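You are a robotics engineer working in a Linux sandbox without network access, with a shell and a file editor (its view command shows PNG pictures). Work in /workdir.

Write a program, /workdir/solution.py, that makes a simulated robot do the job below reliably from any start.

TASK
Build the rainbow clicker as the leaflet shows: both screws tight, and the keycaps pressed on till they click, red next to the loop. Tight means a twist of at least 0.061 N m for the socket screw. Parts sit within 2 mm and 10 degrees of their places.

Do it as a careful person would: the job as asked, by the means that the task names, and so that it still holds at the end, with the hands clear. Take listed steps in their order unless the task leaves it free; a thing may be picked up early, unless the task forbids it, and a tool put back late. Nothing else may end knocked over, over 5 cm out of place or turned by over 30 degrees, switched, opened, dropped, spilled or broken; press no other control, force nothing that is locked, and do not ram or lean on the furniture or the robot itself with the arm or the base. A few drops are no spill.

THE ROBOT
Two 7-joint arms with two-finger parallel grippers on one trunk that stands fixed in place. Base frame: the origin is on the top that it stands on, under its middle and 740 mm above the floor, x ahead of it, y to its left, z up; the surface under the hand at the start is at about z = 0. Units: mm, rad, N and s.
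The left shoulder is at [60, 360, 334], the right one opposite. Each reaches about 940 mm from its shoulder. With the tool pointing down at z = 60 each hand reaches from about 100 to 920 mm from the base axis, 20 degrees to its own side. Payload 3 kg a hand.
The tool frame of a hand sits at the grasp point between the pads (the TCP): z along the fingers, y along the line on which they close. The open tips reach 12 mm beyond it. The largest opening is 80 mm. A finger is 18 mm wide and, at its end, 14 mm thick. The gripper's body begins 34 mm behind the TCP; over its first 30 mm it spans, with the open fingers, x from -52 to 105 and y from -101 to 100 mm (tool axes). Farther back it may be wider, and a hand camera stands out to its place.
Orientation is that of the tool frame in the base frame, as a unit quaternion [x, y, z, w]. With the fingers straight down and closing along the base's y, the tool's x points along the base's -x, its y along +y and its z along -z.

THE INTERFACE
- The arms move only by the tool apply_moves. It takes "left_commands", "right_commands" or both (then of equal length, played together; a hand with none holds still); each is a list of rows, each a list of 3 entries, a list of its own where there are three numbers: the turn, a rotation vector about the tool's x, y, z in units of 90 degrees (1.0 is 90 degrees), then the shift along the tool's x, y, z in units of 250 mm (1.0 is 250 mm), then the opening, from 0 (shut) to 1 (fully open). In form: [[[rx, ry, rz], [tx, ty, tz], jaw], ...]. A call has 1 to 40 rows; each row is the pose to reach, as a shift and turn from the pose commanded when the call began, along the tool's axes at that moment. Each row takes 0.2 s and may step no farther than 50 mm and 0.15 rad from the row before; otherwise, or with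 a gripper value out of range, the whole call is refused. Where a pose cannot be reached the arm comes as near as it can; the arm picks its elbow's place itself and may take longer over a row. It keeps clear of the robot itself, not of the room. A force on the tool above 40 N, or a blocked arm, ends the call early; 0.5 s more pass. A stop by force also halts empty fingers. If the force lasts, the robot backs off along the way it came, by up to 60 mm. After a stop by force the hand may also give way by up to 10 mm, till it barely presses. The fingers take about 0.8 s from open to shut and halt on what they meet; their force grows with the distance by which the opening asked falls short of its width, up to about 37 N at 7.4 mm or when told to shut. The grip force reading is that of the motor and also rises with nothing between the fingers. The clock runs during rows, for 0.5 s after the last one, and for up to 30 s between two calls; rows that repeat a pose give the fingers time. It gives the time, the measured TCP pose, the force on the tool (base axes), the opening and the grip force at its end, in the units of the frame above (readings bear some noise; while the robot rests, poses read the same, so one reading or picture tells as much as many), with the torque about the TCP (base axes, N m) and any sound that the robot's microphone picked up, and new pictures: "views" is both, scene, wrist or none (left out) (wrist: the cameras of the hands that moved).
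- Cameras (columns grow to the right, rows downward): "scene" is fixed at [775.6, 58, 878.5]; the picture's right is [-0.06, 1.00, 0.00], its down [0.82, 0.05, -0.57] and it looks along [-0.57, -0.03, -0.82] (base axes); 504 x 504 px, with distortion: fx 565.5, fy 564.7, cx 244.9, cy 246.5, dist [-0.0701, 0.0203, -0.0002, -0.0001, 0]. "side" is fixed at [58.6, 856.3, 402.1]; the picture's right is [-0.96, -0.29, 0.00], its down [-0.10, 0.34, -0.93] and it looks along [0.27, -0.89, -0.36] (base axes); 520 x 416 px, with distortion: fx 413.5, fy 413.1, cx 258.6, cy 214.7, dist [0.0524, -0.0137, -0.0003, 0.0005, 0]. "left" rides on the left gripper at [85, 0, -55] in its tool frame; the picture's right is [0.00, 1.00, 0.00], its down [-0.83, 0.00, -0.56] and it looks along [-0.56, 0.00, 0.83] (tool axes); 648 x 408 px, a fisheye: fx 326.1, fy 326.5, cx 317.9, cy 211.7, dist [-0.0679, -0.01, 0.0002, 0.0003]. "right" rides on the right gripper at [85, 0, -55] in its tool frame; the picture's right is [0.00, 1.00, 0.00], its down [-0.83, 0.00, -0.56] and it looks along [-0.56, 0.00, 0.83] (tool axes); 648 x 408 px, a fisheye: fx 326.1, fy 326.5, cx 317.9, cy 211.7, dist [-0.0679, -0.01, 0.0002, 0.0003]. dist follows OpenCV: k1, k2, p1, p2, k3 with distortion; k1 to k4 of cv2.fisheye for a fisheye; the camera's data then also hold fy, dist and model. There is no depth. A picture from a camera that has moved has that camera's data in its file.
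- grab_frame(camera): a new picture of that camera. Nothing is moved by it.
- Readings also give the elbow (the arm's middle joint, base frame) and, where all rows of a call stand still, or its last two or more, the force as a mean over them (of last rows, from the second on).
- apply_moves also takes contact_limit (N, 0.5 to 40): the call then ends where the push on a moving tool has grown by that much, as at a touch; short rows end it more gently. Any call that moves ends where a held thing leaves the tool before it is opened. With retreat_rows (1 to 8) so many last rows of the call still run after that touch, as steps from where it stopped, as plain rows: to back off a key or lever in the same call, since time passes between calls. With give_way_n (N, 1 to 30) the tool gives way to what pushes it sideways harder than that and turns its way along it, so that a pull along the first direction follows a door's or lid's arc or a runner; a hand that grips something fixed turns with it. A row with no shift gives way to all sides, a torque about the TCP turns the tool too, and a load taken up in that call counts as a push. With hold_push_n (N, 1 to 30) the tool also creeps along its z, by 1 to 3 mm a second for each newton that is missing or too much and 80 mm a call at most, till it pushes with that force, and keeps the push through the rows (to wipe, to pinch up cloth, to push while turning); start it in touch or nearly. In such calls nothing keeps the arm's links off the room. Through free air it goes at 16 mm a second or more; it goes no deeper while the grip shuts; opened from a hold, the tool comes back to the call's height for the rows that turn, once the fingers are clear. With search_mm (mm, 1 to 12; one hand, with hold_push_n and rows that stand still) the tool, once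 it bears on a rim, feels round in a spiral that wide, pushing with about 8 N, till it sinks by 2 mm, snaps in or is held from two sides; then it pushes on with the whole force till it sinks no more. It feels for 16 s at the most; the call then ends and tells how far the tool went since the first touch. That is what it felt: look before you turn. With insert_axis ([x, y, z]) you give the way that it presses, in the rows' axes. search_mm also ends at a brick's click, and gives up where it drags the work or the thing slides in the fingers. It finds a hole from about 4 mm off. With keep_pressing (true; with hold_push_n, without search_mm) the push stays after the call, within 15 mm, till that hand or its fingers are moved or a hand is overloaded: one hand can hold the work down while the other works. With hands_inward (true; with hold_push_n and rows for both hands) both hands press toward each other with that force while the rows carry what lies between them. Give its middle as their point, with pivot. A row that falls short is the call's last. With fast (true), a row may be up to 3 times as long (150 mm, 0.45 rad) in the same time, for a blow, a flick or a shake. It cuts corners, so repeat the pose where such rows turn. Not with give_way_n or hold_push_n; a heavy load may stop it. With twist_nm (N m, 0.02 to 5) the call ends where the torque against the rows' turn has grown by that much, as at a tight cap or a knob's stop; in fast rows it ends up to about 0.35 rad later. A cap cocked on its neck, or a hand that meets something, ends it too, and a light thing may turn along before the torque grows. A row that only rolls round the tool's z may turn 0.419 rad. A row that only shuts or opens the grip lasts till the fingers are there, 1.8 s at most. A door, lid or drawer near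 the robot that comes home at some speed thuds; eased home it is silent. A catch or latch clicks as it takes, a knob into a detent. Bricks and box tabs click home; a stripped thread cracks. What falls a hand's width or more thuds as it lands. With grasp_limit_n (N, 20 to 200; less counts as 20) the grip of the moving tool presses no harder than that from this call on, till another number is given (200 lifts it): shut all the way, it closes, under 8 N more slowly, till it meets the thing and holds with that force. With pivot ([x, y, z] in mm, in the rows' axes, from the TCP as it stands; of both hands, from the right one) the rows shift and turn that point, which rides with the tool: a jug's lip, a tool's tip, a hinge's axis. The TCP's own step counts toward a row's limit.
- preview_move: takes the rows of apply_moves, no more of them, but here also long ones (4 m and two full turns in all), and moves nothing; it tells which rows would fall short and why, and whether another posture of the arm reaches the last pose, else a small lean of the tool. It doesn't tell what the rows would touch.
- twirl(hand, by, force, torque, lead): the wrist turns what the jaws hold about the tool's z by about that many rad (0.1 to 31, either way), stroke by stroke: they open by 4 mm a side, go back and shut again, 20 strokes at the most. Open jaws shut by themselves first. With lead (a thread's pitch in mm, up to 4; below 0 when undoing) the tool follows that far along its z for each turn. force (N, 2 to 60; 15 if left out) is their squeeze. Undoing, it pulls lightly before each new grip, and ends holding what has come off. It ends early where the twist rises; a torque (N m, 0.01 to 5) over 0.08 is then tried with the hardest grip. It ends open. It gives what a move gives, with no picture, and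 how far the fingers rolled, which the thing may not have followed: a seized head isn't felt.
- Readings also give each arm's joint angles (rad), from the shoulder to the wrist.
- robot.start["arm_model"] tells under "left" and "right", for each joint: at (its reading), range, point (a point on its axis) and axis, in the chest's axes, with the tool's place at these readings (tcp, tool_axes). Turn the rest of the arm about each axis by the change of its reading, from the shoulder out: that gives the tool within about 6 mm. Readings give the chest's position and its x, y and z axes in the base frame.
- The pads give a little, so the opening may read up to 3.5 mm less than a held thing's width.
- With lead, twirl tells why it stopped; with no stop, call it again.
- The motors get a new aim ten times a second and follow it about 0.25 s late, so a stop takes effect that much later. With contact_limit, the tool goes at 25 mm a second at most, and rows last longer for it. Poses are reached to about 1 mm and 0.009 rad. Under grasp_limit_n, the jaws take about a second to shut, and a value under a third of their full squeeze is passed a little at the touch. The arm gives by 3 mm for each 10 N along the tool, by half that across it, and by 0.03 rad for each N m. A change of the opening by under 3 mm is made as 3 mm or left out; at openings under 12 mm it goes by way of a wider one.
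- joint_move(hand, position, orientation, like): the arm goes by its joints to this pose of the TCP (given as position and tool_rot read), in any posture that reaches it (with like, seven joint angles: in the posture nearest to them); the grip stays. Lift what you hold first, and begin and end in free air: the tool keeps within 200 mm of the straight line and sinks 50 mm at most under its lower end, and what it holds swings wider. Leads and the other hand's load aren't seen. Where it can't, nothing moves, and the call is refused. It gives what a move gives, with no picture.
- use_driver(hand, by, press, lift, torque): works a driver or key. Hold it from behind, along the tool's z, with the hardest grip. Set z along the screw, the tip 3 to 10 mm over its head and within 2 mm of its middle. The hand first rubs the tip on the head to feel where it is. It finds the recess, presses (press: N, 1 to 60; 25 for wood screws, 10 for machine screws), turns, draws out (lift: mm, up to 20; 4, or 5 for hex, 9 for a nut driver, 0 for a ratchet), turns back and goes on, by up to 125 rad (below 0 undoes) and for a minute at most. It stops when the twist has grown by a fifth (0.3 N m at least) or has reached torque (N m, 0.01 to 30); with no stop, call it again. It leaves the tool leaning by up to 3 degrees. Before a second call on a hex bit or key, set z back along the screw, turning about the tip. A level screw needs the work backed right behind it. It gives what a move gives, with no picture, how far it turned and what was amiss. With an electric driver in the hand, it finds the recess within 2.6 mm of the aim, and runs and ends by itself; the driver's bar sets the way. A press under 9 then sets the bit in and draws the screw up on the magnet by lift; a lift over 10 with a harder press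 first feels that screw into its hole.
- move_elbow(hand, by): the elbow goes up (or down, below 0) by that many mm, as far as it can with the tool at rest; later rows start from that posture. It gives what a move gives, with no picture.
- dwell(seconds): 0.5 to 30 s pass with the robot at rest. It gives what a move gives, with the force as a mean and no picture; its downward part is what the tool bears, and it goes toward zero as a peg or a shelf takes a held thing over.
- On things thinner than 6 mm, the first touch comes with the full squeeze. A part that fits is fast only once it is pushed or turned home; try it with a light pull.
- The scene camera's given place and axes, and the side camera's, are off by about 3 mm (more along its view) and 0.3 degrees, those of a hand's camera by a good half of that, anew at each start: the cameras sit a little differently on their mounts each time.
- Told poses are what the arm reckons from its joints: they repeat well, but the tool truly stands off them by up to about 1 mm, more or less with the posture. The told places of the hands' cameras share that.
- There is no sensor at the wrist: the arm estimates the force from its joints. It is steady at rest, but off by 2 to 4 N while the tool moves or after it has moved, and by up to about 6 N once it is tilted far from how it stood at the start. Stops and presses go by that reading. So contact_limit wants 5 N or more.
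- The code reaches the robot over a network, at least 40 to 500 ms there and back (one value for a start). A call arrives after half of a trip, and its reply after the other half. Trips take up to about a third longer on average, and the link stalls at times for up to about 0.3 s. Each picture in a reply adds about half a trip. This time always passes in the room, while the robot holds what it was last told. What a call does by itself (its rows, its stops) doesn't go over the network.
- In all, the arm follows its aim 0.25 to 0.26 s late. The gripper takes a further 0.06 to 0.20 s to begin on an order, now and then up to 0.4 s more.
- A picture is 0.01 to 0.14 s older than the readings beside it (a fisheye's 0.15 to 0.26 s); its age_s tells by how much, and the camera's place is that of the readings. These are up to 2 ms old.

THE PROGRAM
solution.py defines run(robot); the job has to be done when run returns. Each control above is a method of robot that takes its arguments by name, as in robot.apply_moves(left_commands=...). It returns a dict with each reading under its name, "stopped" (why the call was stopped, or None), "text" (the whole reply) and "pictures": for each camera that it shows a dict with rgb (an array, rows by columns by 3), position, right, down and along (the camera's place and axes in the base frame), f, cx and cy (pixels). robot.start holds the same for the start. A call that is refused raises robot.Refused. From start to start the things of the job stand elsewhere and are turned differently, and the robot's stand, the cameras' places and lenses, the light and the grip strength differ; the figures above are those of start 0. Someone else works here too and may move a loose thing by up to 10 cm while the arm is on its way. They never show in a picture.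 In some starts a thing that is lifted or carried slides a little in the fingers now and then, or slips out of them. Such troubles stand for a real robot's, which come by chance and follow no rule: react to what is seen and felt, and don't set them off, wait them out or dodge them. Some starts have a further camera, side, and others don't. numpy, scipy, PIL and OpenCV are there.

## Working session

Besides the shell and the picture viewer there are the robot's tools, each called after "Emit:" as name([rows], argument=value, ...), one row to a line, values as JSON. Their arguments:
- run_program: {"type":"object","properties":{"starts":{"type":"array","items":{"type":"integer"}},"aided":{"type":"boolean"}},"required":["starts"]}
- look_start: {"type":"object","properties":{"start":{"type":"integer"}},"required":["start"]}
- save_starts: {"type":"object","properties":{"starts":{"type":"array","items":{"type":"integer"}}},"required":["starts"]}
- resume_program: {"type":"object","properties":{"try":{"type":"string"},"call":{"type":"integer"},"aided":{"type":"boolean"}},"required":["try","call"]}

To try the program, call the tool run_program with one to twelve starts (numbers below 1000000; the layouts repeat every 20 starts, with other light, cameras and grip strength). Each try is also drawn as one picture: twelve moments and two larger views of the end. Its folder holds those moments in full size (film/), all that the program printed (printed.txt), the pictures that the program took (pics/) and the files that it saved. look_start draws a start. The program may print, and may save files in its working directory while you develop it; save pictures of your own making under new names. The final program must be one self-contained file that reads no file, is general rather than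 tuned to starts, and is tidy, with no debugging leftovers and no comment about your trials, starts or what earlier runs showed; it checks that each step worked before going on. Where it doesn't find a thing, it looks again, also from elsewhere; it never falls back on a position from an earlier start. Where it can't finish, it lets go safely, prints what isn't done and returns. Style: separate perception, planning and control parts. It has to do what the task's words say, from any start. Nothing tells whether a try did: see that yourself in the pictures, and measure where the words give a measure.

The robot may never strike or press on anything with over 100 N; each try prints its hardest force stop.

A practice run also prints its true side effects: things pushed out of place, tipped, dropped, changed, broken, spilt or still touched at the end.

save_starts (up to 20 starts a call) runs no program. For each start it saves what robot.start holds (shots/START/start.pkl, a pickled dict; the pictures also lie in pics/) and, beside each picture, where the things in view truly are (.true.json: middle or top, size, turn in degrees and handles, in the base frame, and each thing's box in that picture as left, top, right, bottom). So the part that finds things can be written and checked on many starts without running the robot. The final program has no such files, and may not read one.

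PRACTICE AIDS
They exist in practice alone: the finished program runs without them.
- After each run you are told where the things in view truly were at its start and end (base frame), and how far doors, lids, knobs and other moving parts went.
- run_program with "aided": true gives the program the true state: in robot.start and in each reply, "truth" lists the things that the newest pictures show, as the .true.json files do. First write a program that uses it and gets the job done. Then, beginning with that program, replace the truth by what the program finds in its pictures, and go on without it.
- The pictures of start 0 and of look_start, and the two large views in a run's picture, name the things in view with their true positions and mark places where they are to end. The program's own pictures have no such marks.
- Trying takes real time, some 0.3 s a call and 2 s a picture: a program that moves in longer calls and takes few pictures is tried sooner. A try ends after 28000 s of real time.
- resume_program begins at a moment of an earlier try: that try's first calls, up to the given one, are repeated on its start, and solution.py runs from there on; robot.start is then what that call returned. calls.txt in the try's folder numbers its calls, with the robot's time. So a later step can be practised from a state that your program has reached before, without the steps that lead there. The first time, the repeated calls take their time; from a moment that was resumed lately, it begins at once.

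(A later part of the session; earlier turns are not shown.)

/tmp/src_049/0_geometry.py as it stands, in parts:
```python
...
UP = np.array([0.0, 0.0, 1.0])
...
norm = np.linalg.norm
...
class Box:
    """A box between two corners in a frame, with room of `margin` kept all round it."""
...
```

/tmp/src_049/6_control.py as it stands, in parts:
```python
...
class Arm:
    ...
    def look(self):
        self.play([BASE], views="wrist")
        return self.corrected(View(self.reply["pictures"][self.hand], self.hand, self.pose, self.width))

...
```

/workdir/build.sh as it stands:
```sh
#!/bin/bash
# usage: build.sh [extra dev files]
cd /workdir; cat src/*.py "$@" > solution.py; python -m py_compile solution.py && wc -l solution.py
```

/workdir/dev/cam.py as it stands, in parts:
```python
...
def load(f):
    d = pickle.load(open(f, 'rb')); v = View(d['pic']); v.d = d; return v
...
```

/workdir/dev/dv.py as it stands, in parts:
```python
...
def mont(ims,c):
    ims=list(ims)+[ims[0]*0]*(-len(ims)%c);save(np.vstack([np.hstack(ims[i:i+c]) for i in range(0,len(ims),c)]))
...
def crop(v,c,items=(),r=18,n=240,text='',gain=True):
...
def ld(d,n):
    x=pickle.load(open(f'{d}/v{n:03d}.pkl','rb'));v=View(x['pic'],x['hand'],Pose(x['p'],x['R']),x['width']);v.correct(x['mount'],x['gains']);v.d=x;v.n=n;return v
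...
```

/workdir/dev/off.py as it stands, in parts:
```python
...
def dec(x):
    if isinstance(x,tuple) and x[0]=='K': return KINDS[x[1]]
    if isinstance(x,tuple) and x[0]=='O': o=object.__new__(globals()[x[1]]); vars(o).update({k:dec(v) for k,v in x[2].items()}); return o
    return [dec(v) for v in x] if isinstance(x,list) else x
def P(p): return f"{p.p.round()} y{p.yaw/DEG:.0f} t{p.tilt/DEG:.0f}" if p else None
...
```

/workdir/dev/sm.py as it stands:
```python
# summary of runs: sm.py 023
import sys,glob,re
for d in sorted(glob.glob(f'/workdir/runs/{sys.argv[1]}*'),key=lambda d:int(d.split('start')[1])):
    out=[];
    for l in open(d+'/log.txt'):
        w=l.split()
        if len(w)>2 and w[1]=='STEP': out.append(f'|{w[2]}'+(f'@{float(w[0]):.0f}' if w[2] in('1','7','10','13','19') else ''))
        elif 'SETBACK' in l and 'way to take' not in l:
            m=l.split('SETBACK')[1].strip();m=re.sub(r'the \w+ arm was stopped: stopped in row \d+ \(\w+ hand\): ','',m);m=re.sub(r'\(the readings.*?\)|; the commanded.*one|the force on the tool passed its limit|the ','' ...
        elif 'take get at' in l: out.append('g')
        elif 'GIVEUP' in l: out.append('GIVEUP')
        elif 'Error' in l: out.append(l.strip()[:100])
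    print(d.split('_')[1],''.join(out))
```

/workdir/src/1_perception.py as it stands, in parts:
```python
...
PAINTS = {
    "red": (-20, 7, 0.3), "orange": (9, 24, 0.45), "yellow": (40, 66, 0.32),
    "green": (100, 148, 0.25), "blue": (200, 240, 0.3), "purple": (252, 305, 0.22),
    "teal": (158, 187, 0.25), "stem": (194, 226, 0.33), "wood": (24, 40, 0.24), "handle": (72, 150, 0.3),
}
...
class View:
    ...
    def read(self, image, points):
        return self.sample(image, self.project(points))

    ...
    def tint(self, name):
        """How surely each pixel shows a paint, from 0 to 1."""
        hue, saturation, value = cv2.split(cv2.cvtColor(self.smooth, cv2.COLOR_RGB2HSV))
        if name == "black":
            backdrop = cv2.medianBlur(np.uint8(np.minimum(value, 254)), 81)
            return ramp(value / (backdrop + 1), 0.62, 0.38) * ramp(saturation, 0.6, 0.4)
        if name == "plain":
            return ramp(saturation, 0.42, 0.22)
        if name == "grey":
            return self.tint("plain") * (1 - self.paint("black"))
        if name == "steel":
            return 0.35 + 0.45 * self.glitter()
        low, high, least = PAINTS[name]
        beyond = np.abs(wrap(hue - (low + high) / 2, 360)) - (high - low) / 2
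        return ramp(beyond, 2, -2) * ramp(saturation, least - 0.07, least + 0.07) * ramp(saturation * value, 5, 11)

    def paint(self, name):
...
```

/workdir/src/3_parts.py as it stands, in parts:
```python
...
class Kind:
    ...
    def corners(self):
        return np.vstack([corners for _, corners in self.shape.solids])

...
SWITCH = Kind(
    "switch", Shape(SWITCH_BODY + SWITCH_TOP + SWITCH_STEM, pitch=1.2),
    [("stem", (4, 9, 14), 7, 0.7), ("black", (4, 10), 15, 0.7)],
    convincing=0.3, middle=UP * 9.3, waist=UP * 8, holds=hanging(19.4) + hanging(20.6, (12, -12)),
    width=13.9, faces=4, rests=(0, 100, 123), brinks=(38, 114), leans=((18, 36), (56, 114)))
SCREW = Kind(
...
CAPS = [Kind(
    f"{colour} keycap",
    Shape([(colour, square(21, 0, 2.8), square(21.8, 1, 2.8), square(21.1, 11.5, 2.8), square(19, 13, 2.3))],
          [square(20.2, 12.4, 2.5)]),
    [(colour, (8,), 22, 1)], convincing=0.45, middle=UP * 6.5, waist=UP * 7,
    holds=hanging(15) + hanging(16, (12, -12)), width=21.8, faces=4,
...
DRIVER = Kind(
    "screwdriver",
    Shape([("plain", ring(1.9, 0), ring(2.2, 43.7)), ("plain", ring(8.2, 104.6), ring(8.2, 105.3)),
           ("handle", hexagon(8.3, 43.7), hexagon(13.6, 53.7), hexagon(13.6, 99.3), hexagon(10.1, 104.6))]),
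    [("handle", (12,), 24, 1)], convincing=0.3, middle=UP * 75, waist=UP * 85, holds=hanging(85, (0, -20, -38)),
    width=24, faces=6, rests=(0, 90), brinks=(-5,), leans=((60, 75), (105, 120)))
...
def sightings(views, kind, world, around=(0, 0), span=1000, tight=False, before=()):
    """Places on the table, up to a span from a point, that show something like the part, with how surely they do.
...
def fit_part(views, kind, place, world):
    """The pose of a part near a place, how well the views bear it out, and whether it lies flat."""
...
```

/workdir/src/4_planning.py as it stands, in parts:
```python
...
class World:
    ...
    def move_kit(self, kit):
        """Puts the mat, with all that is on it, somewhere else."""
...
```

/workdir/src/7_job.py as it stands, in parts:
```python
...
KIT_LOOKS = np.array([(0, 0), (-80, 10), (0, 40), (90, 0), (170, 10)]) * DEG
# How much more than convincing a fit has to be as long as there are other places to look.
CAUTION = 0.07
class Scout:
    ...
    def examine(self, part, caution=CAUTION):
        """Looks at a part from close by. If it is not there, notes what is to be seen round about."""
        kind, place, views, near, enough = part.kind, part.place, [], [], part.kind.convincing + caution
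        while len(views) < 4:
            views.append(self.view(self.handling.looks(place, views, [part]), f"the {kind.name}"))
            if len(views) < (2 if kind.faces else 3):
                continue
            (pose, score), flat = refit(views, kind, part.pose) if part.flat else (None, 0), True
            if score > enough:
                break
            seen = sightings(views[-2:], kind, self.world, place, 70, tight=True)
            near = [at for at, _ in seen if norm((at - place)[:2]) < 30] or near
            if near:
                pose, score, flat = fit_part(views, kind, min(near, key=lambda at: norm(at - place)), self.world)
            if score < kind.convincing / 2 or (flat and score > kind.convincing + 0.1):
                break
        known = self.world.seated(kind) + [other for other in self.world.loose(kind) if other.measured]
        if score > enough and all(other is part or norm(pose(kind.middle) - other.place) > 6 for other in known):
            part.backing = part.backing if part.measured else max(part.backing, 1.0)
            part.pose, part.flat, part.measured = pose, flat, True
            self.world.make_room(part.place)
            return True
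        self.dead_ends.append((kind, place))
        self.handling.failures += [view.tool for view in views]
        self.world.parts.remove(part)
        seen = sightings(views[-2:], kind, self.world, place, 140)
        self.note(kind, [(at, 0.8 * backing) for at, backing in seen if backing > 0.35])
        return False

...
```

```bash
cd /workdir && grep "fit orange keycap \[106, 107\]" runs/0*/log.txt | cut -c1-150; grep -E "fit (purple|green) keycap.* s0\.(4|5[0-5])" runs/0{37,39,47,48,49}*/log.txt | cut -c6-170; cat > /tmp/t4.py <<'EOF'
exec(open('/workdir/dev/off.py').read())
d='runs/039_start58';c=np.array([224,-302.6,14]);ims=[]
for n in range(106,114):
    v=ld(d,n);h,s,val=cv2.split(cv2.cvtColor(v.smooth,cv2.COLOR_RGB2HSV));p=c+UP*6.5
    ims.append(crop(v,c,r=25,text=f'{n} h{v.read(h,p):.0f} s{v.read(s,p):.2f} v{v.read(val,p):.0f}'))
mont(ims,4)
EOF
python /tmp/t4.py
```

```text
runs/037_start22/log.txt:1255.1   fit orange keycap [106, 107] [ 196.28 -377.34   -6.56] y51.7 t0.0 s0.89 True TRUE [-0.3  0.3 -0.9] y-39.0 t0
runs/039_start58/log.txt:1390.3   fit orange keycap [106, 107] [ 223.85 -302.42    7.51] y124.1 t0.0 s0.23 True TRUE [ 0.1 -0.6 -0. ] y-57.0 t0
runs/047_start77/log.txt:1420.6   fit orange keycap [106, 107] [405.73 -77.    -0.7 ] y178.5 t0.0 s0.59 True TRUE [-0.7  0.  -0.8] y90.0 t0
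037_start21/log.txt:2375.3   fit green keycap [168, 169] [ 76.76 -52.91  -7.86] y61.9 t0.0 s0.51 True TRUE [-0.8 -0.1 -0.6] y-117.0 t0
037_start21/log.txt:2393.3   fit green keycap [168, 169, 170] [ 76.7  -52.63  -7.86] y60.2 t0.0 s0.52 True TRUE [-0.7 -0.4 -0.6] y-117.0 t0
037_start21/log.txt:2398.1   fit green keycap [168, 169, 170, 171] [ 76.78 -52.97  -7.86] y59.9 t0.0 s0.55 True TRUE [-0.8 -0.  -0.6] y-117.0 t0
037_start30/log.txt:2049.8   fit purple keycap [151, 152] [ 131.91 -120.07   -7.82] y18.2 t0.0 s0.54 True TRUE [ 0.1 -0.9 -0.7] y-162.0 t0
037_start30/log.txt:2054.3   fit purple keycap [151, 152, 153] [ 131.85 -120.03   -7.82] y16.2 t0.0 s0.50 True TRUE [ 0.2 -1.  -0.7] y-162.0 t0
037_start30/log.txt:2488.2   fit purple keycap [184, 185] [254.34 -30.3   23.68] y-0.1 t0.0 s0.45 True TRUE [-0.3 -0.7 -0.2] y-176.0 t0
037_start30/log.txt:2494.6   fit purple keycap [184, 185, 186] [253.94 -30.17  23.68] y2.4 t0.0 s0.55 True TRUE [ 0.1 -0.8 -0.2] y-176.0 t0
```

View /workdir/pics/a.png

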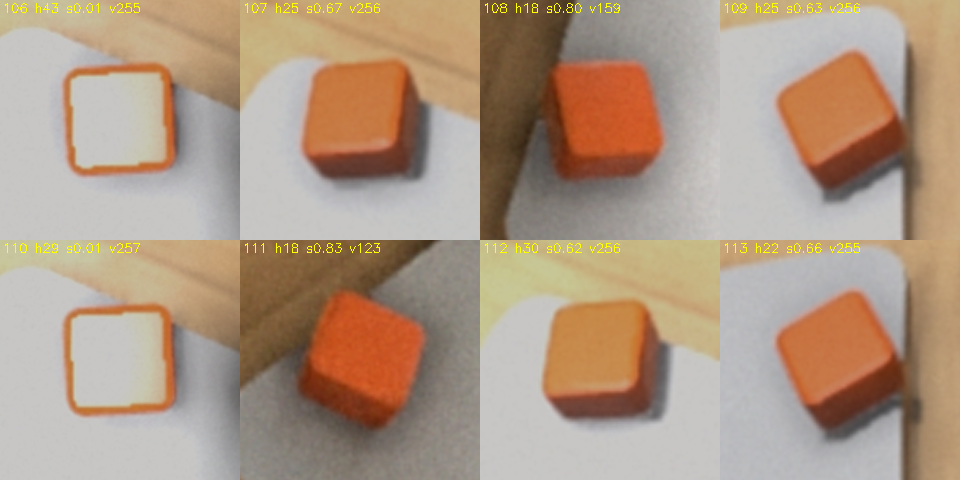

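```bash
cd /workdir && cat > /tmp/e7.py <<'EOF'
import sys; sys.path.insert(0,'dev'); from ed import *
rep('''        low, high, least = PAINTS[name]
''','''        low, high, least = PAINTS[name]
        if name == "orange":  # it looks yellower where the red channel is burnt out
            high = high + 7 * (self.picture["rgb"][..., 0] > 248)
''')
rep('''        kind, place, views, near, enough = part.kind, part.place, [], [], part.kind.convincing + caution
''','''        kind, place, views, near = part.kind, part.place, [], []
        enough = kind.convincing + (0 if kind in CAPS else caution)
''')
rep('leans=((18, 36), (56, 114)))','leans=((18, 36), (56, 114), (145, 165)))')
rep('''# How much more than convincing a fit has to be as long as there are other places to look.''','''# How much more than convincing the fit of a dull part has to be as long as there are other places to look.''')
EOF
python /tmp/e7.py; cat >> dev/off.py <<'EOF'
def world(d,n):
    t=ld(d,n).d['t'];S=max((pickle.load(open(f,'rb')) for f in glob.glob(d+'/s*.pkl')),key=lambda s:(s['t']<=t)*s['t']);w=dec(S['world'])
    w.first_kit=w.kit;w.move_kit(w.kit);b=w.scenery[-1];w.sheet=Box(b.pose,-b.half,b.half,-4);w.cloths=w.scenery[:-1];return w
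EOF
cat > /tmp/t5.py <<'EOF'
exec(open('/workdir/dev/off.py').read())
ims=[]
for d,n,kind,c in [('049_start73',104,DRIVER,(365,-430,6)),('049_start73',106,DRIVER,(362,-416,6)),('049_start73',108,DRIVER,(368,-435,6)),('049_start109',43,SWITCH,(366,92,20)),('049_start109',115,SWITCH,(364,92,20))]:
    d='runs/'+d;V=[ld(d,n),ld(d,n+1)];w=world(d,n);w.parts=[p for p in w.parts if p.kind is not DRIVER];c=np.array(c,float)
    T=min((t for t in V[0].d['truth'] if kind.name in t['name']),key=lambda t:norm(c-t['centre']))
    S=sightings(V,kind,w,c,70,tight=True);t=time.time()
    at=min((a for a,_ in S),key=lambda a:norm(a-T['centre']));p,s,f=fit_part(V,kind,at,w)
    print([(a.round(),round(float(b),2)) for a,b in S[:3]],P(p),round(s,2),f,p(UP*kind.corners[:,2].max()/2)-T['centre'],T['tilt'],round(time.time()-t))
    ims+=[crop(v,np.array(T['centre']),[(kind.shape,p)],r=70 if kind is DRIVER else 22) for v in V]
mont(ims,5)
EOF
python /tmp/t5.py
```

```text
[(array([ 433., -402.,    6.]), 0.82)] [ 373. -433.   52.] y-141 t120 0.5 False [ 3.54 -0.21 -1.23] 120 2
[(array([ 430., -402.,    6.]), 0.79)] [ 371. -434.   53.] y149 t120 0.55 False [ 2.04 -0.28 -1.04] 120 2
[(array([ 436., -399.,    6.]), 0.83)] [ 372. -434.   53.] y148 t121 0.53 False [ 2.3  -0.29 -0.89] 120 1
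[(array([370.,  92.,   8.]), 0.55), (array([344.,  86.,  23.]), 0.49), (array([346.,  62.,  23.]), 0.22)] [369.  92.  17.] y180 t163 0.73 False [0.14 0.03 0.43] 163 2
[(array([368.,  94.,   8.]), 0.53), (array([346.,  80.,  23.]), 0.37), (array([342.,  60.,  23.]), 0.35)] [365.  93.  15.] y-179 t147 0.53 False [-0.2  -0.38  0.31] 148 2
```

View /workdir/pics/a.png

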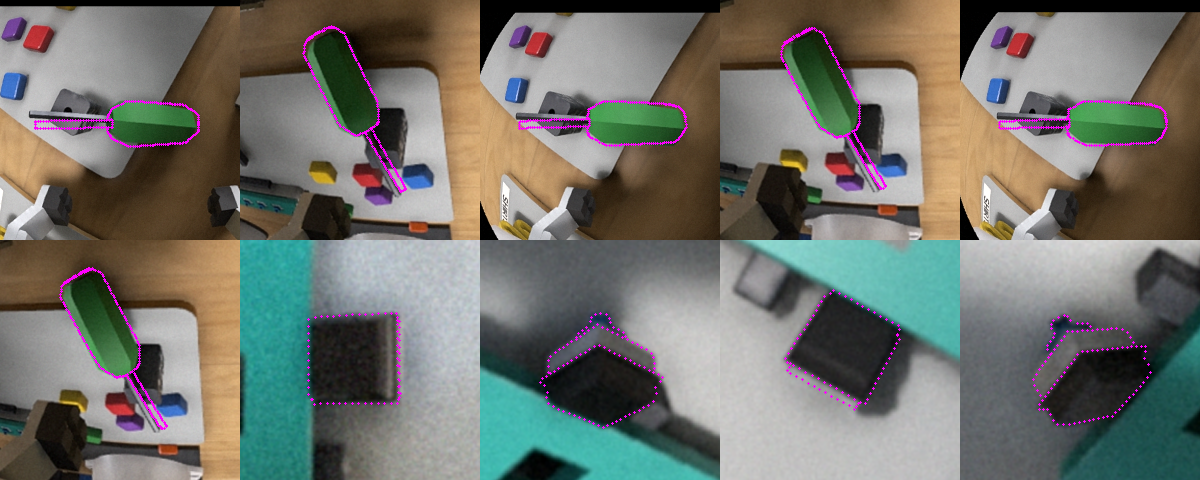

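```bash
cd /workdir && ./build.sh dev/hooks.py && rm -rf /tmp/src_050 && cp -r src /tmp/src_050
```

```text
2875 solution.py
```

Emit:
run_program(starts=[112,113,118,116,120,121,123,124,125,127,129,131], aided=true)

```text
start 112: the program ran to its end; ended at 2858 s after 1650 calls; force stops 1, the hardest at 40 N; side effects: clicker driver is still touched; picture: runs/050_start112/film.png
truly, at the start (base frame, mm): key switch middle [240.0, 358.0, 13.0], turned -2.0 degrees; key switch middle [182.0, 366.0, 13.0], turned -105.0 degrees; key switch middle [150.0, 413.0, 13.0], turned 152.0 degrees; key switch middle [405.0, 286.0, 5.0], turned 9.0 degrees; key switch middle [318.0, 16.0, 13.0], turned 34.0 degrees; key switch middle [254.0, 458.0, 5.0], turned -143.0 degrees; top plate middle [300.0, 151.0, 15.0], turned -88.0 degrees; keycap middle [282.0, -50.0, 10.0], turned -78.0 degrees; keycap middle [212.0, -110.0, 10.0], turned 163.0 degrees; keycap middle [280.0, -5.0, 10.0], turned -85.0 degrees; keycap middle [157.0, -30.0, 10.0], turned -6.0 degrees; keycap middle [292.0, -104.0, 10.0], turned -22.0 degrees; keycap middle [141.0, -113.0, 2.0], turned 33.0 degrees; socket screw middle [405.0, 337.0, -1.0], turned 148.0 degrees; socket screw middle [353.0, 243.0, 7.0], turned -41.0 degrees; clicker leaflet middle [545.0, 227.0, 128.0], turned -86.0 degrees
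truly, at the end (base frame, mm): key switch middle [251.0, 184.0, 24.0], turned -1.0 degrees; key switch middle [250.0, 158.0, 24.0], turned 179.0 degrees; key switch middle [249.0, 107.0, 24.0], turned -1.0 degrees; key switch middle [441.0, 280.0, 5.0], turned -1.0 degrees; key switch middle [252.0, 210.0, 24.0], turned -2.0 degrees; key switch middle [250.0, 132.0, 24.0], turned 89.0 degrees; top plate middle [250.0, 145.0, 24.0], turned -91.0 degrees; keycap middle [310.0, -56.0, 10.0], turned -82.0 degrees; keycap middle [238.0, -112.0, 10.0], turned 159.0 degrees; keycap middle [311.0, -11.0, 10.0], turned -89.0 degrees; keycap middle [188.0, -29.0, 10.0], turned -9.0 degrees; keycap middle [317.0, -110.0, 10.0], turned -25.0 degrees; keycap middle [141.0, -113.0, 2.0], turned 33.0 degrees; socket screw middle [438.0, 333.0, -1.0], turned 6.0 degrees; socket screw middle [253.0, 239.0, 23.0], turned -66.0 degrees; hex screwdriver middle [252.0, 239.0, 108.0], turned 45.0 degrees
GIVEUP 6
GIVEUP 9
GIVEUP 11
CRASH SystemExit()

start 113: the program ran to its end; ended at 2901 s after 1590 calls; force stops 0; side effects: none; picture: runs/050_start113/film.png
truly, at the start (base frame, mm): key switch middle [254.0, 100.0, 3.0], turned -123.0 degrees; key switch middle [283.0, 136.0, 3.0], turned 168.0 degrees; key switch middle [68.0, -97.0, 3.0], turned 9.0 degrees; key switch middle [389.0, -191.0, 11.0], turned -88.0 degrees; key switch middle [422.0, -253.0, 11.0], turned -126.0 degrees; key switch middle [104.0, 112.0, 3.0], turned 23.0 degrees; top plate middle [333.0, -187.0, 13.0], turned -89.0 degrees; keycap middle [310.0, -387.0, 8.0], turned -79.0 degrees; keycap middle [177.0, -413.0, 5.0], turned -103.0 degrees; keycap middle [310.0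, -342.0, 8.0], turned -86.0 degrees; keycap middle [221.0, -332.0, 8.0], turned -23.0 degrees; keycap middle [311.0, -432.0, 8.0], turned -72.0 degrees; keycap middle [270.0, -387.0, 8.0], turned 110.0 degrees; socket screw middle [450.0, -6.0, -3.0], turned -40.0 degrees; socket screw middle [410.0, -94.0, 5.0], turned -110.0 degrees; clicker leaflet middle [583.0, -151.0, 126.0], turned -93.0 degrees
truly, at the end (base frame, mm): key switch middle [285.0, -150.0, 22.0], turned -92.0 degrees; key switch middle [282.0, -227.0, 22.0], turned 178.0 degrees; key switch middle [283.0, -202.0, 22.0], turned -2.0 degrees; key switch middle [286.0, -124.0, 22.0], turned 178.0 degrees; key switch middle [284.0, -176.0, 22.0], turned 178.0 degrees; key switch middle [281.0, -253.0, 22.0], turned -92.0 degrees; top plate middle [284.0, -189.0, 22.0], turned -92.0 degrees; keycap middle [286.0, -124.0, 34.0], turned -2.0 degrees; keycap middle [285.0, -150.0, 34.0], turned -92.0 degrees; keycap middle [284.0, -176.0, 34.0], turned 177.0 degrees; keycap middle [283.0, -202.0, 34.0], turned -2.0 degrees; keycap middle [282.0, -227.0, 34.0], turned -93.0 degrees; keycap middle [281.0, -253.0, 34.0], turned 88.0 degrees; socket screw middle [279.0, -283.0, 21.0], turned -85.0 degrees; socket screw middle [287.0, -95.0, 21.0], turned -40.0 degrees; hex screwdriver middle [409.0, -428.0, 54.0], turned 116.0 degrees
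The clicker is built.

start 118: the program ran to its end; ended at 1980 s after 1140 calls; force stops 0; side effects: none; picture: runs/050_start118/film.png
truly, at the start (base frame, mm): key switch middle [289.0, 251.0, 1.0], turned -68.0 degrees; key switch middle [39.0, 129.0, 1.0], turned -16.0 degrees; key switch middle [168.0, 110.0, 9.0], turned -67.0 degrees; key switch middle [386.0, 69.0, 9.0], turned 62.0 degrees; key switch middle [415.0, -133.0, 9.0], turned 135.0 degrees; key switch middle [135.0, 275.0, 1.0], turned 56.0 degrees; top plate middle [334.0, -53.0, 11.0], turned -83.0 degrees; keycap middle [332.0, -255.0, 6.0], turned -73.0 degrees; keycap middle [224.0, -303.0, 6.0], turned -57.0 degrees; keycap middle [327.0, -210.0, 6.0], turned -80.0 degrees; keycap middle [197.0, -233.0, 3.0], turned -83.0 degrees; keycap middle [337.0, -299.0, 6.0], turned -66.0 degrees; keycap middle [278.0, -261.0, 6.0], turned -94.0 degrees; socket screw middle [394.0, 151.0, 2.0], turned -59.0 degrees; socket screw middle [319.0, 102.0, 2.0], turned -163.0 degrees; hex screwdriver middle [406.0, -281.0, 52.0], turned -83.0 degrees
truly, at the end (base frame, mm): key switch middle [242.0, -52.0, 20.0], turned 7.0 degrees; key switch middle [248.0, -103.0, 20.0], turned 6.0 degrees; key switch middle [239.0, -26.0, 20.0], turned -84.0 degrees; key switch middle [236.0, 0.0, 20.0], turned 6.0 degrees; key switch middle [245.0, -78.0, 20.0], turned 97.0 degrees; key switch middle [251.0, -129.0, 20.0], turned 96.0 degrees; top plate middle [243.0, -65.0, 19.0], turned -84.0 degrees; keycap middle [236.0, 0.0, 32.0], turned 96.0 degrees; keycap middle [239.0, -26.0, 32.0], turned 6.0 degrees; keycap middle [242.0, -52.0, 32.0], turned -174.0 degrees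; keycap middle [245.0, -78.0, 32.0], turned 97.0 degrees; keycap middle [248.0, -103.0, 32.0], turned -84.0 degrees; keycap middle [251.0, -129.0, 32.0], turned -174.0 degrees; socket screw middle [255.0, -158.0, 19.0], turned -18.0 degrees; socket screw middle [233.0, 29.0, 19.0], turned -149.0 degrees; folded yellow t-shirt middle [500.0, -478.0, 30.0], turned -82.0 degrees
The clicker is built.

start 116: the program ran to its end; ended at 2882 s after 1419 calls; force stops 5, the hardest at 205 N; side effects: none; picture: runs/050_start116/film.png
truly, at the start (base frame, mm): key switch middle [224.0, 315.0, 17.0], turned -134.0 degrees; key switch middle [308.0, 365.0, 9.0], turned 163.0 degrees; key switch middle [169.0, 320.0, 6.0], turned -23.0 degrees; key switch middle [424.0, 28.0, 17.0], turned -125.0 degrees; key switch middle [485.0, 145.0, 9.0], turned -25.0 degrees; key switch middle [296.0, 194.0, 17.0], turned 135.0 degrees; top plate middle [346.0, 48.0, 20.0], turned -89.0 degrees; keycap middle [323.0, -153.0, 14.0], turned -79.0 degrees; keycap middle [230.0, -209.0, 14.0], turned 171.0 degrees; keycap middle [322.0, -108.0, 14.0], turned -86.0 degrees; keycap middle [203.0, -138.0, 14.0], turned -165.0 degrees; keycap middle [334.0, -193.0, 14.0], turned -153.0 degrees; keycap middle [268.0, -153.0, 14.0], turned -100.0 degrees; socket screw middle [381.0, 271.0, 11.0], turned -59.0 degrees; socket screw middle [357.0, 226.0, 11.0], turned -106.0 degrees; hex screwdriver middle [393.0, -187.0, 60.0], turned -89.0 degrees
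truly, at the end (base frame, mm): key switch middle [184.0, 311.0, 28.0], turned 164.0 degrees; key switch middle [169.0, 261.0, 28.0], turned 163.0 degrees; key switch middle [176.0, 286.0, 28.0], turned -106.0 degrees; key switch middle [191.0, 335.0, 28.0], turned -107.0 degrees; key switch middle [161.0, 236.0, 28.0], turned -106.0 degrees; key switch middle [199.0, 360.0, 28.0], turned 163.0 degrees; top plate middle [180.0, 298.0, 28.0], turned -107.0 degrees; keycap middle [183.0, 89.0, 14.0], turned -95.0 degrees; keycap middle [80.0, 62.0, 14.0], turned 153.0 degrees; keycap middle [197.0, 132.0, 14.0], turned -103.0 degrees; keycap middle [74.0, 137.0, 14.0], turned 177.0 degrees; keycap middle [180.0, 47.0, 14.0], turned -170.0 degrees; keycap middle [131.0, 104.0, 14.0], turned -117.0 degrees; socket screw middle [153.0, 208.0, 32.0], turned 9.0 degrees; socket screw middle [207.0, 388.0, 32.0], turned -101.0 degrees; folded yellow t-shirt middle [467.0, -393.0, 39.0], turned -88.0 degrees
GIVEUP 10
GIVEUP 11
GIVEUP 12
CRASH SystemExit()

start 120: the program ran to its end; ended at 1485 s after 997 calls; force stops 0; side effects: none; picture: runs/050_start120/film.png
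truly, at the start (base frame, mm): key switch middle [167.0, 190.0, 1.0], turned 40.0 degrees; key switch middle [200.0, 234.0, 12.0], turned 102.0 degrees; key switch middle [284.0, 280.0, 12.0], turned -49.0 degrees; key switch middle [480.0, -1.0, 4.0], turned -30.0 degrees; key switch middle [438.0, 57.0, 12.0], turned -90.0 degrees; key switch middle [205.0, 395.0, 4.0], turned 9.0 degrees; top plate middle [362.0, 36.0, 14.0], turned -85.0 degrees; keycap middle [354.0, -166.0, 9.0], turned -75.0 degrees; keycap middle [164.0, -239.0, 1.0], turned 135.0 degrees; keycap middle [382.0, -122.0, 9.0], turned 134.0 degrees; keycap middle [310.0, -105.0, 9.0], turned 29.0 degrees; keycap middle [358.0, -210.0, 9.0], turned -68.0 degrees; keycap middle [224.0, -199.0, 6.0], turned -34.0 degrees; socket screw middle [378.0, 210.0, 5.0], turned -95.0 degrees; socket screw middle [403.0, 140.0, 5.0], turned -94.0 degrees; clicker leaflet middle [617.0, 146.0, 127.0], turned -87.0 degrees
truly, at the end (base frame, mm): key switch middle [276.0, -36.0, 23.0], turned -175.0 degrees; key switch middle [272.0, 15.0, 23.0], turned -175.0 degrees; key switch middle [267.0, 67.0, 23.0], turned -85.0 degrees; key switch middle [270.0, 41.0, 23.0], turned -85.0 degrees; key switch middle [265.0, 93.0, 23.0], turned -175.0 degrees; key switch middle [274.0, -11.0, 23.0], turned 95.0 degrees; top plate middle [270.0, 29.0, 22.0], turned -85.0 degrees; keycap middle [265.0, 93.0, 35.0], turned -84.0 degrees; keycap middle [267.0, 67.0, 35.0], turned -175.0 degrees; keycap middle [270.0, 41.0, 35.0], turned 95.0 degrees; keycap middle [272.0, 15.0, 35.0], turned 5.0 degrees; keycap middle [274.0, -11.0, 35.0], turned 5.0 degrees; keycap middle [276.0, -36.0, 35.0], turned -85.0 degrees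; socket screw middle [278.0, -65.0, 22.0], turned -170.0 degrees; socket screw middle [263.0, 122.0, 22.0], turned -75.0 degrees; yellow t-shirt middle [422.0, 480.0, 27.0], its own corners (two of the hem, then the upper outer ends) [[434.0, 415.0, -5.0], [426.0, 463.0, -5.0], [519.0, 522.0, -5.0], [354.0, 420.0, -5.0]], the middle of its top edge [429.0, 559.0, -4.0], 19% lying open
The clicker is built.

start 121: the program ran to its end; ended at 2007 s after 1369 calls; force stops 0; side effects: none; picture: runs/050_start121/film.png
truly, at the start (base frame, mm): key switch middle [174.0, 74.0, 0.0], turned -131.0 degrees; key switch middle [125.0, 240.0, 0.0], turned -46.0 degrees; key switch middle [285.0, 281.0, -4.0], turned -85.0 degrees; key switch middle [405.0, -86.0, 8.0], turned -108.0 degrees; key switch middle [312.0, 118.0, 8.0], turned -81.0 degrees; key switch middle [240.0, 215.0, 8.0], turned 101.0 degrees; top plate middle [338.0, -17.0, 10.0], turned -93.0 degrees; keycap middle [302.0, -215.0, 5.0], turned -83.0 degrees; keycap middle [155.0, -286.0, -3.0], turned 3.0 degrees; keycap middle [305.0, -170.0, 5.0], turned -90.0 degrees; keycap middle [76.0, -53.0, -3.0], turned -117.0 degrees; keycap middle [300.0, -260.0, 5.0], turned -76.0 degrees; keycap middle [257.0, -236.0, 5.0], turned 173.0 degrees; socket screw middle [402.0, 126.0, 1.0], turned -102.0 degrees; socket screw middle [380.0, 95.0, 1.0], turned -68.0 degrees; clicker leaflet middle [581.0, 72.0, 123.0], turned -98.0 degrees
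truly, at the end (base frame, mm): key switch middle [251.0, 27.0, 19.0], turned -93.0 degrees; key switch middle [246.0, -76.0, 19.0], turned 177.0 degrees; key switch middle [248.0, -24.0, 19.0], turned -93.0 degrees; key switch middle [247.0, -50.0, 19.0], turned 177.0 degrees; key switch middle [250.0, 2.0, 19.0], turned -93.0 degrees; key switch middle [253.0, 54.0, 19.0], turned 177.0 degrees; top plate middle [250.0, -12.0, 18.0], turned -93.0 degrees; keycap middle [253.0, 54.0, 31.0], turned -93.0 degrees; keycap middle [251.0, 27.0, 31.0], turned -93.0 degrees; keycap middle [250.0, 2.0, 31.0], turned 178.0 degrees; keycap middle [248.0, -24.0, 31.0], turned -3.0 degrees; keycap middle [247.0, -50.0, 31.0], turned -93.0 degrees; keycap middle [246.0, -76.0, 31.0], turned 87.0 degrees; socket screw middle [244.0, -105.0, 18.0], turned -46.0 degrees; socket screw middle [254.0, 82.0, 18.0], turned -100.0 degrees; folded yellow t-shirt middle [431.0, -464.0, 29.0], turned -92.0 degrees
The clicker is built.

start 123: the program ran to its end; ended at 2400 s after 1532 calls; force stops 0; side effects: none; picture: runs/050_start123/film.png
truly, at the start (base frame, mm): key switch middle [270.0, 170.0, 14.0], turned 34.0 degrees; key switch middle [237.0, 123.0, 14.0], turned -41.0 degrees; key switch middle [166.0, 235.0, 6.0], turned 146.0 degrees; key switch middle [444.0, -240.0, 14.0], turned -31.0 degrees; key switch middle [341.0, 130.0, 14.0], turned -85.0 degrees; key switch middle [198.0, 56.0, 6.0], turned -11.0 degrees; top plate middle [374.0, -89.0, 17.0], turned -84.0 degrees; keycap middle [369.0, -290.0, 11.0], turned -74.0 degrees; keycap middle [292.0, -372.0, 10.0], turned -139.0 degrees; keycap middle [364.0, -246.0, 11.0], turned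 -81.0 degrees; keycap middle [302.0, -224.0, 11.0], turned -88.0 degrees; keycap middle [397.0, -348.0, 11.0], turned -55.0 degrees; keycap middle [239.0, -326.0, 9.0], turned 82.0 degrees; socket screw middle [457.0, 137.0, 0.0], turned 136.0 degrees; socket screw middle [417.0, 27.0, 8.0], turned -107.0 degrees; hex screwdriver middle [442.0, -318.0, 57.0], turned -84.0 degrees
truly, at the end (base frame, mm): key switch middle [282.0, -83.0, 25.0], turned 95.0 degrees; key switch middle [287.0, -135.0, 25.0], turned -85.0 degrees; key switch middle [289.0, -161.0, 25.0], turned 95.0 degrees; key switch middle [277.0, -32.0, 25.0], turned 5.0 degrees; key switch middle [280.0, -57.0, 25.0], turned 5.0 degrees; key switch middle [284.0, -109.0, 25.0], turned -85.0 degrees; top plate middle [283.0, -96.0, 25.0], turned -85.0 degrees; keycap middle [277.0, -32.0, 38.0], turned 5.0 degrees; keycap middle [280.0, -57.0, 38.0], turned -84.0 degrees; keycap middle [282.0, -83.0, 38.0], turned -85.0 degrees; keycap middle [284.0, -109.0, 38.0], turned -175.0 degrees; keycap middle [287.0, -135.0, 38.0], turned -85.0 degrees; keycap middle [289.0, -161.0, 38.0], turned -175.0 degrees; socket screw middle [292.0, -190.0, 25.0], turned -81.0 degrees; socket screw middle [279.0, -4.0, 31.0], turned -90.0 degrees; hex screwdriver middle [441.0, -316.0, 57.0], turned -144.0 degrees
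GIVEUP 10
The clicker is built.

start 124: the program ran to its end; ended at 1691 s after 1090 calls; force stops 0; side effects: none; picture: runs/050_start124/film.png
truly, at the start (base frame, mm): key switch middle [240.0, 237.0, 2.0], turned 133.0 degrees; key switch middle [193.0, 62.0, 2.0], turned 33.0 degrees; key switch middle [349.0, 229.0, 2.0], turned -126.0 degrees; key switch middle [428.0, -57.0, 10.0], turned 13.0 degrees; key switch middle [455.0, 152.0, 10.0], turned -108.0 degrees; key switch middle [240.0, 312.0, 2.0], turned 173.0 degrees; top plate middle [350.0, -62.0, 13.0], turned -96.0 degrees; keycap middle [305.0, -258.0, 7.0], turned -86.0 degrees; keycap middle [93.0, -168.0, -1.0], turned -97.0 degrees; keycap middle [310.0, -213.0, 7.0], turned -93.0 degrees; keycap middle [255.0, -208.0, 7.0], turned -114.0 degrees; keycap middle [304.0, -336.0, 4.0], turned 168.0 degrees; keycap middle [211.0, -255.0, 7.0], turned 148.0 degrees; socket screw middle [422.0, 142.0, 4.0], turned -160.0 degrees; socket screw middle [436.0, 27.0, 4.0], turned -94.0 degrees; hex screwdriver middle [371.0, -300.0, 53.0], turned -96.0 degrees
truly, at the end (base frame, mm): key switch middle [261.0, -15.0, 21.0], turned 175.0 degrees; key switch middle [259.0, -41.0, 21.0], turned 85.0 degrees; key switch middle [264.0, 10.0, 21.0], turned -95.0 degrees; key switch middle [257.0, -67.0, 21.0], turned 85.0 degrees; key switch middle [252.0, -119.0, 21.0], turned -95.0 degrees; key switch middle [254.0, -93.0, 21.0], turned 85.0 degrees; top plate middle [258.0, -54.0, 21.0], turned -95.0 degrees; keycap middle [264.0, 10.0, 34.0], turned 175.0 degrees; keycap middle [261.0, -15.0, 34.0], turned -95.0 degrees; keycap middle [259.0, -41.0, 34.0],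 turned -95.0 degrees; keycap middle [257.0, -67.0, 34.0], turned 175.0 degrees; keycap middle [254.0, -93.0, 34.0], turned -95.0 degrees; keycap middle [252.0, -119.0, 34.0], turned 175.0 degrees; socket screw middle [266.0, 39.0, 20.0], turned -74.0 degrees; socket screw middle [249.0, -148.0, 20.0], turned -27.0 degrees; folded yellow t-shirt middle [421.0, -513.0, 32.0], turned -95.0 degrees
The clicker is built.

start 125: the program ran to its end; ended at 1705 s after 1079 calls; force stops 0; side effects: none; picture: runs/050_start125/film.png
truly, at the start (base frame, mm): key switch middle [278.0, 343.0, 4.0], turned 19.0 degrees; key switch middle [302.0, 404.0, 7.0], turned 63.0 degrees; key switch middle [101.0, 191.0, 7.0], turned -158.0 degrees; key switch middle [498.0, 228.0, 4.0], turned 136.0 degrees; key switch middle [417.0, 96.0, 15.0], turned 159.0 degrees; key switch middle [175.0, 202.0, 7.0], turned -62.0 degrees; top plate middle [362.0, 41.0, 17.0], turned -97.0 degrees; keycap middle [314.0, -155.0, 12.0], turned -87.0 degrees; keycap middle [226.0, -238.0, 4.0], turned -97.0 degrees; keycap middle [319.0, -110.0, 12.0], turned -94.0 degrees; keycap middle [283.0, -94.0, 12.0], turned 165.0 degrees; keycap middle [298.0, -243.0, 4.0], turned 131.0 degrees; keycap middle [174.0, -195.0, 9.0], turned -119.0 degrees; socket screw middle [401.0, 226.0, 9.0], turned -27.0 degrees; socket screw middle [418.0, 168.0, 9.0], turned -129.0 degrees; clicker leaflet middle [582.0, -71.0, 130.0], turned -94.0 degrees
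truly, at the end (base frame, mm): key switch middle [268.0, 13.0, 26.0], turned 83.0 degrees; key switch middle [274.0, 64.0, 26.0], turned 83.0 degrees; key switch middle [277.0, 91.0, 26.0], turned -7.0 degrees; key switch middle [264.0, -13.0, 26.0], turned -7.0 degrees; key switch middle [280.0, 116.0, 26.0], turned 83.0 degrees; key switch middle [271.0, 39.0, 26.0], turned -97.0 degrees; top plate middle [272.0, 52.0, 26.0], turned 83.0 degrees; keycap middle [280.0, 116.0, 38.0], turned -97.0 degrees; keycap middle [277.0, 91.0, 38.0], turned -97.0 degrees; keycap middle [274.0, 64.0, 38.0], turned 172.0 degrees; keycap middle [271.0, 39.0, 38.0], turned -97.0 degrees; keycap middle [268.0, 13.0, 38.0], turned 83.0 degrees; keycap middle [264.0, -13.0, 38.0], turned 83.0 degrees; socket screw middle [284.0, 145.0, 25.0], turned -77.0 degrees; socket screw middle [261.0, -42.0, 25.0], turned -164.0 degrees; folded yellow t-shirt middle [426.0, -411.0, 36.0], turned -95.0 degrees
The clicker is built.

start 127: the program ran to its end; ended at 1972 s after 1205 calls; force stops 0; side effects: none; picture: runs/050_start127/film.png
truly, at the start (base frame, mm): key switch middle [241.0, 243.0, 9.0], turned -72.0 degrees; key switch middle [288.0, 385.0, 1.0], turned 133.0 degrees; key switch middle [179.0, 222.0, -3.0], turned -111.0 degrees; key switch middle [461.0, 65.0, -3.0], turned -15.0 degrees; key switch middle [455.0, 25.0, -3.0], turned 46.0 degrees; key switch middle [248.0, 374.0, 1.0], turned -175.0 degrees; top plate middle [339.0, 28.0, 11.0], turned -94.0 degrees; keycap middle [290.0, -170.0, 6.0], turned -85.0 degrees; keycap middle [239.0, -241.0, 3.0], turned -9.0 degrees; keycap middle [303.0, -125.0, 6.0], turned -91.0 degrees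; keycap middle [180.0, -144.0, 6.0], turned 52.0 degrees; keycap middle [284.0, -245.0, 3.0], turned -49.0 degrees; keycap middle [244.0, -166.0, 6.0], turned -105.0 degrees; socket screw middle [415.0, 251.0, 2.0], turned -149.0 degrees; socket screw middle [349.0, 209.0, 2.0], turned -92.0 degrees; clicker leaflet middle [584.0, 101.0, 124.0], turned -92.0 degrees
truly, at the end (base frame, mm): key switch middle [256.0, 100.0, 20.0], turned -5.0 degrees; key switch middle [248.0, -3.0, 20.0], turned 176.0 degrees; key switch middle [254.0, 75.0, 20.0], turned -95.0 degrees; key switch middle [252.0, 49.0, 20.0], turned 85.0 degrees; key switch middle [250.0, 23.0, 20.0], turned -95.0 degrees; key switch middle [246.0, -29.0, 20.0], turned -95.0 degrees; top plate middle [251.0, 36.0, 19.0], turned -95.0 degrees; keycap middle [256.0, 100.0, 32.0], turned -4.0 degrees; keycap middle [254.0, 75.0, 32.0], turned -5.0 degrees; keycap middle [252.0, 49.0, 32.0], turned -4.0 degrees; keycap middle [250.0, 23.0, 32.0], turned -6.0 degrees; keycap middle [248.0, -3.0, 32.0], turned -4.0 degrees; keycap middle [246.0, -29.0, 32.0], turned 175.0 degrees; socket screw middle [243.0, -58.0, 19.0], turned -175.0 degrees; socket screw middle [258.0, 129.0, 19.0], turned -120.0 degrees; folded yellow t-shirt middle [421.0, -422.0, 30.0], turned -93.0 degrees
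The clicker is built.

start 129: the program ran to its end; ended at 1751 s after 1117 calls; force stops 1, the hardest at 72 N; side effects: none; picture: runs/050_start129/film.png
truly, at the start (base frame, mm): key switch middle [210.0, 134.0, 16.0], turned 1.0 degrees; key switch middle [148.0, 272.0, 8.0], turned -83.0 degrees; key switch middle [253.0, 196.0, 16.0], turned -45.0 degrees; key switch middle [454.0, 217.0, 8.0], turned 3.0 degrees; key switch middle [417.0, 48.0, 16.0], turned 102.0 degrees; key switch middle [219.0, 187.0, 16.0], turned 101.0 degrees; top plate middle [343.0, 21.0, 19.0], turned -91.0 degrees; keycap middle [316.0, -179.0, 13.0], turned -81.0 degrees; keycap middle [237.0, -267.0, 5.0], turned -54.0 degrees; keycap middle [316.0, -134.0, 13.0], turned -88.0 degrees; keycap middle [229.0, -137.0, 13.0], turned 156.0 degrees; keycap middle [306.0, -242.0, 13.0], turned -141.0 degrees; keycap middle [172.0, -152.0, 5.0], turned -25.0 degrees; socket screw middle [360.0, 211.0, 10.0], turned 105.0 degrees; socket screw middle [420.0, 171.0, 10.0], turned 136.0 degrees; clicker leaflet middle [597.0, 7.0, 131.0], turned -87.0 degrees
truly, at the end (base frame, mm): key switch middle [253.0, 11.0, 27.0], turned 89.0 degrees; key switch middle [252.0, -41.0, 27.0], turned -1.0 degrees; key switch middle [254.0, 63.0, 27.0], turned -1.0 degrees; key switch middle [253.0, 37.0, 27.0], turned 89.0 degrees; key switch middle [254.0, 89.0, 27.0], turned 179.0 degrees; key switch middle [253.0, -15.0, 27.0], turned 179.0 degrees; top plate middle [253.0, 25.0, 27.0], turned -91.0 degrees; keycap middle [254.0, 89.0, 40.0], turned -91.0 degrees; keycap middle [254.0, 63.0, 40.0], turned -1.0 degrees; keycap middle [253.0, 37.0, 40.0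], turned 179.0 degrees; keycap middle [253.0, 11.0, 40.0], turned 89.0 degrees; keycap middle [253.0, -15.0, 40.0], turned 89.0 degrees; keycap middle [252.0, -41.0, 40.0], turned -1.0 degrees; socket screw middle [255.0, 118.0, 26.0], turned -63.0 degrees; socket screw middle [252.0, -70.0, 26.0], turned -76.0 degrees; yellow t-shirt middle [448.0, 457.0, 32.0], its own corners (two of the hem, then the upper outer ends) [[453.0, 391.0, 0.0], [449.0, 440.0, 0.0], [548.0, 489.0, 0.0], [374.0, 404.0, 0.0]], the middle of its top edge [462.0, 535.0, 0.0], 19% lying open
The clicker is built.

start 131: the program ran to its end; ended at 1783 s after 975 calls; force stops 1, the hardest at 43 N; side effects: none; picture: runs/050_start131/film.png
truly, at the start (base frame, mm): key switch middle [203.0, 77.0, 16.0], turned -90.0 degrees; key switch middle [200.0, 130.0, 16.0], turned -153.0 degrees; key switch middle [210.0, 253.0, 16.0], turned 37.0 degrees; key switch middle [465.0, 33.0, 8.0], turned -27.0 degrees; key switch middle [390.0, 64.0, 16.0], turned 36.0 degrees; key switch middle [269.0, 286.0, 8.0], turned -149.0 degrees; top plate middle [352.0, 6.0, 19.0], turned -84.0 degrees; keycap middle [348.0, -196.0, 13.0], turned -74.0 degrees; keycap middle [233.0, -293.0, 9.0], turned -158.0 degrees; keycap middle [363.0, -139.0, 13.0], turned -36.0 degrees; keycap middle [197.0, -128.0, 5.0], turned -4.0 degrees; keycap middle [375.0, -273.0, 9.0], turned 98.0 degrees; keycap middle [307.0, -259.0, 13.0], turned 157.0 degrees; socket screw middle [396.0, 234.0, 10.0], turned -107.0 degrees; socket screw middle [447.0, 163.0, 2.0], turned -66.0 degrees; clicker leaflet middle [601.0, -5.0, 131.0], turned -86.0 degrees
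truly, at the end (base frame, mm): key switch middle [259.0, 36.0, 27.0], turned -84.0 degrees; key switch middle [264.0, -15.0, 27.0], turned -84.0 degrees; key switch middle [267.0, -42.0, 27.0], turned 6.0 degrees; key switch middle [269.0, -67.0, 27.0], turned 95.0 degrees; key switch middle [256.0, 62.0, 27.0], turned 96.0 degrees; key switch middle [261.0, 10.0, 27.0], turned -84.0 degrees; top plate middle [263.0, -3.0, 27.0], turned -84.0 degrees; keycap middle [256.0, 62.0, 40.0], turned 6.0 degrees; keycap middle [259.0, 36.0, 40.0], turned -175.0 degrees; keycap middle [261.0, 10.0, 40.0], turned -85.0 degrees; keycap middle [264.0, -15.0, 40.0], turned -84.0 degrees; keycap middle [267.0, -42.0, 40.0], turned 6.0 degrees; keycap middle [269.0, -67.0, 40.0], turned 95.0 degrees; socket screw middle [253.0, 91.0, 26.0], turned -163.0 degrees; socket screw middle [272.0, -96.0, 26.0], turned -108.0 degrees; yellow t-shirt middle [404.0, 451.0, 32.0], its own corners (two of the hem, then the upper outer ends) [[418.0, 386.0, 0.0], [408.0, 434.0, 0.0], [500.0, 495.0, 0.0], [338.0, 389.0, 0.0]], the middle of its top edge [409.0, 530.0, 0.0], 19% lying open
The clicker is built.
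```

```bash
cd /workdir; python dev/sm.py 050 | cut -c1-700
```

```text
start112 |0|0|1@296|2|3|4|5|6[cannot find switch v139]+GIVEUP|7@1580|8g|9[found no way to get at screw v257]+++[cannot get at screw v257]+++++++++++++++[cannot find screw v372]GIVEUP|10@2667|11GIVEUPValueError: not enough values to unpack (expected 1, got 0)ValueError: not enough values to unpack (expected 1, got 0)
start113 |0|0|1@392|2|3g|4|5|6|7@864|8g|9[found no way to get at screw v96]+++[cannot get at screw v96]g|10@1263[key misses screw v112]|11|12[found no way to reach holder v120]g[screwdriver does not go in v126]++|13@2211|14g|15|16|17g[found no way to lay blue keycap down v163]|18|19@2863|20
start116 |0|0|1@127|2|3|4gg|5[held thing left tool v46]|6gg|7@975|8|9g|10@1249[held thing left tool v112][left arm fell short v132][ at 79 N  v168][cannot find case v171][ at 50 N  v176]+[ at 144 N  v181]GIVEUP|11[cannot find case v184][ at 197 N  v186]+[ at 205 N  v191]+GIVEUP|12gg[found no way to reach holder v287]g+[screwdriver does not stay in its holder v292]g+GIVEUPif _S['t'] - _S.get('begun', 1e9) > 900: raise TimeoutErrorTimeoutError
start118 |0|0|1@110|2|3|4g|5|6g|7@530[held thing left tool v61]|8|9g|10@787|11[held thing left tool v94]|12|13@1281[right arm was stopped: stopped (right hand): held thing left tool v105]gg|14|15|16g|17g|18|19@1959|20
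start120 |0|0|1@101|2|3|4|5[switch is no longer where it was v40]|6g|7@519|8g|9g|10@732|11|12|13@1084|14|15|16|17|18g|19@1464|20
start121 |0|0|1@92[switch is no longer where it was v20]|2|3|4gg|5|6g[held thing left tool v63]g|7@655|8g|9g|10@912[screwdriver has swung in fingers v106][held thing left tool v110]g|11|12g|13@1566|14g|15|16g|17g|18|19@1991|20
start123 |0|0|1@99|2|3|4|5|6|7@395|8g|9g|10@639[key misses screw v80]+++++++[held thing left tool v106]gg[screwdriver does not go in v129][found no way to reach holder v129]g++GIVEUP|11|12|13@1759|14g|15|16g|17g[found no way to lay blue keycap down v182]|18g[force on tool changed by as much as was asked; commanded pose now lies on row's line, as far along as tool got v192]g|19@2379|20
start124 |0|0|1@96|2|3|4|5|6|7@415|8g[case is not where it was v65]|9|10@630[screw does not turn v84]|11[held thing left tool v86]g|12|13@1236|14|15|16|17g|18|19@1662|20
start125 |0|0|1@98|2|3|4|5g|6gg|7@654|8g|9g|10@904|11|12|13@1258g|14|15|16|17g|18g[left arm fell short v144]|19@1684|20
start127 |0|0|1@99|2g[held thing left tool v29]gg|3gg|4gg|5|6|7@847|8|9g|10@1022[held thing left tool v103]|11[key misses screw v110]|12|13@1461|14g|15|16|17g|18|19@1943|20
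start129 |0|0|1@102|2|3|4|5|6g|7@533|8g|9|10@745[key misses screw v87]|11[key misses screw v91]|12|13@1226|14g|15|16|17g|18[held thing left tool v130]gg|19@1724|20
start131 |0|0|1@115|2|3|4|5|6g|7@540|8|9g|10@761[case is not where it was v78]|11|12|13@1219|14g|15|16|17g|18|19@1761|20
```

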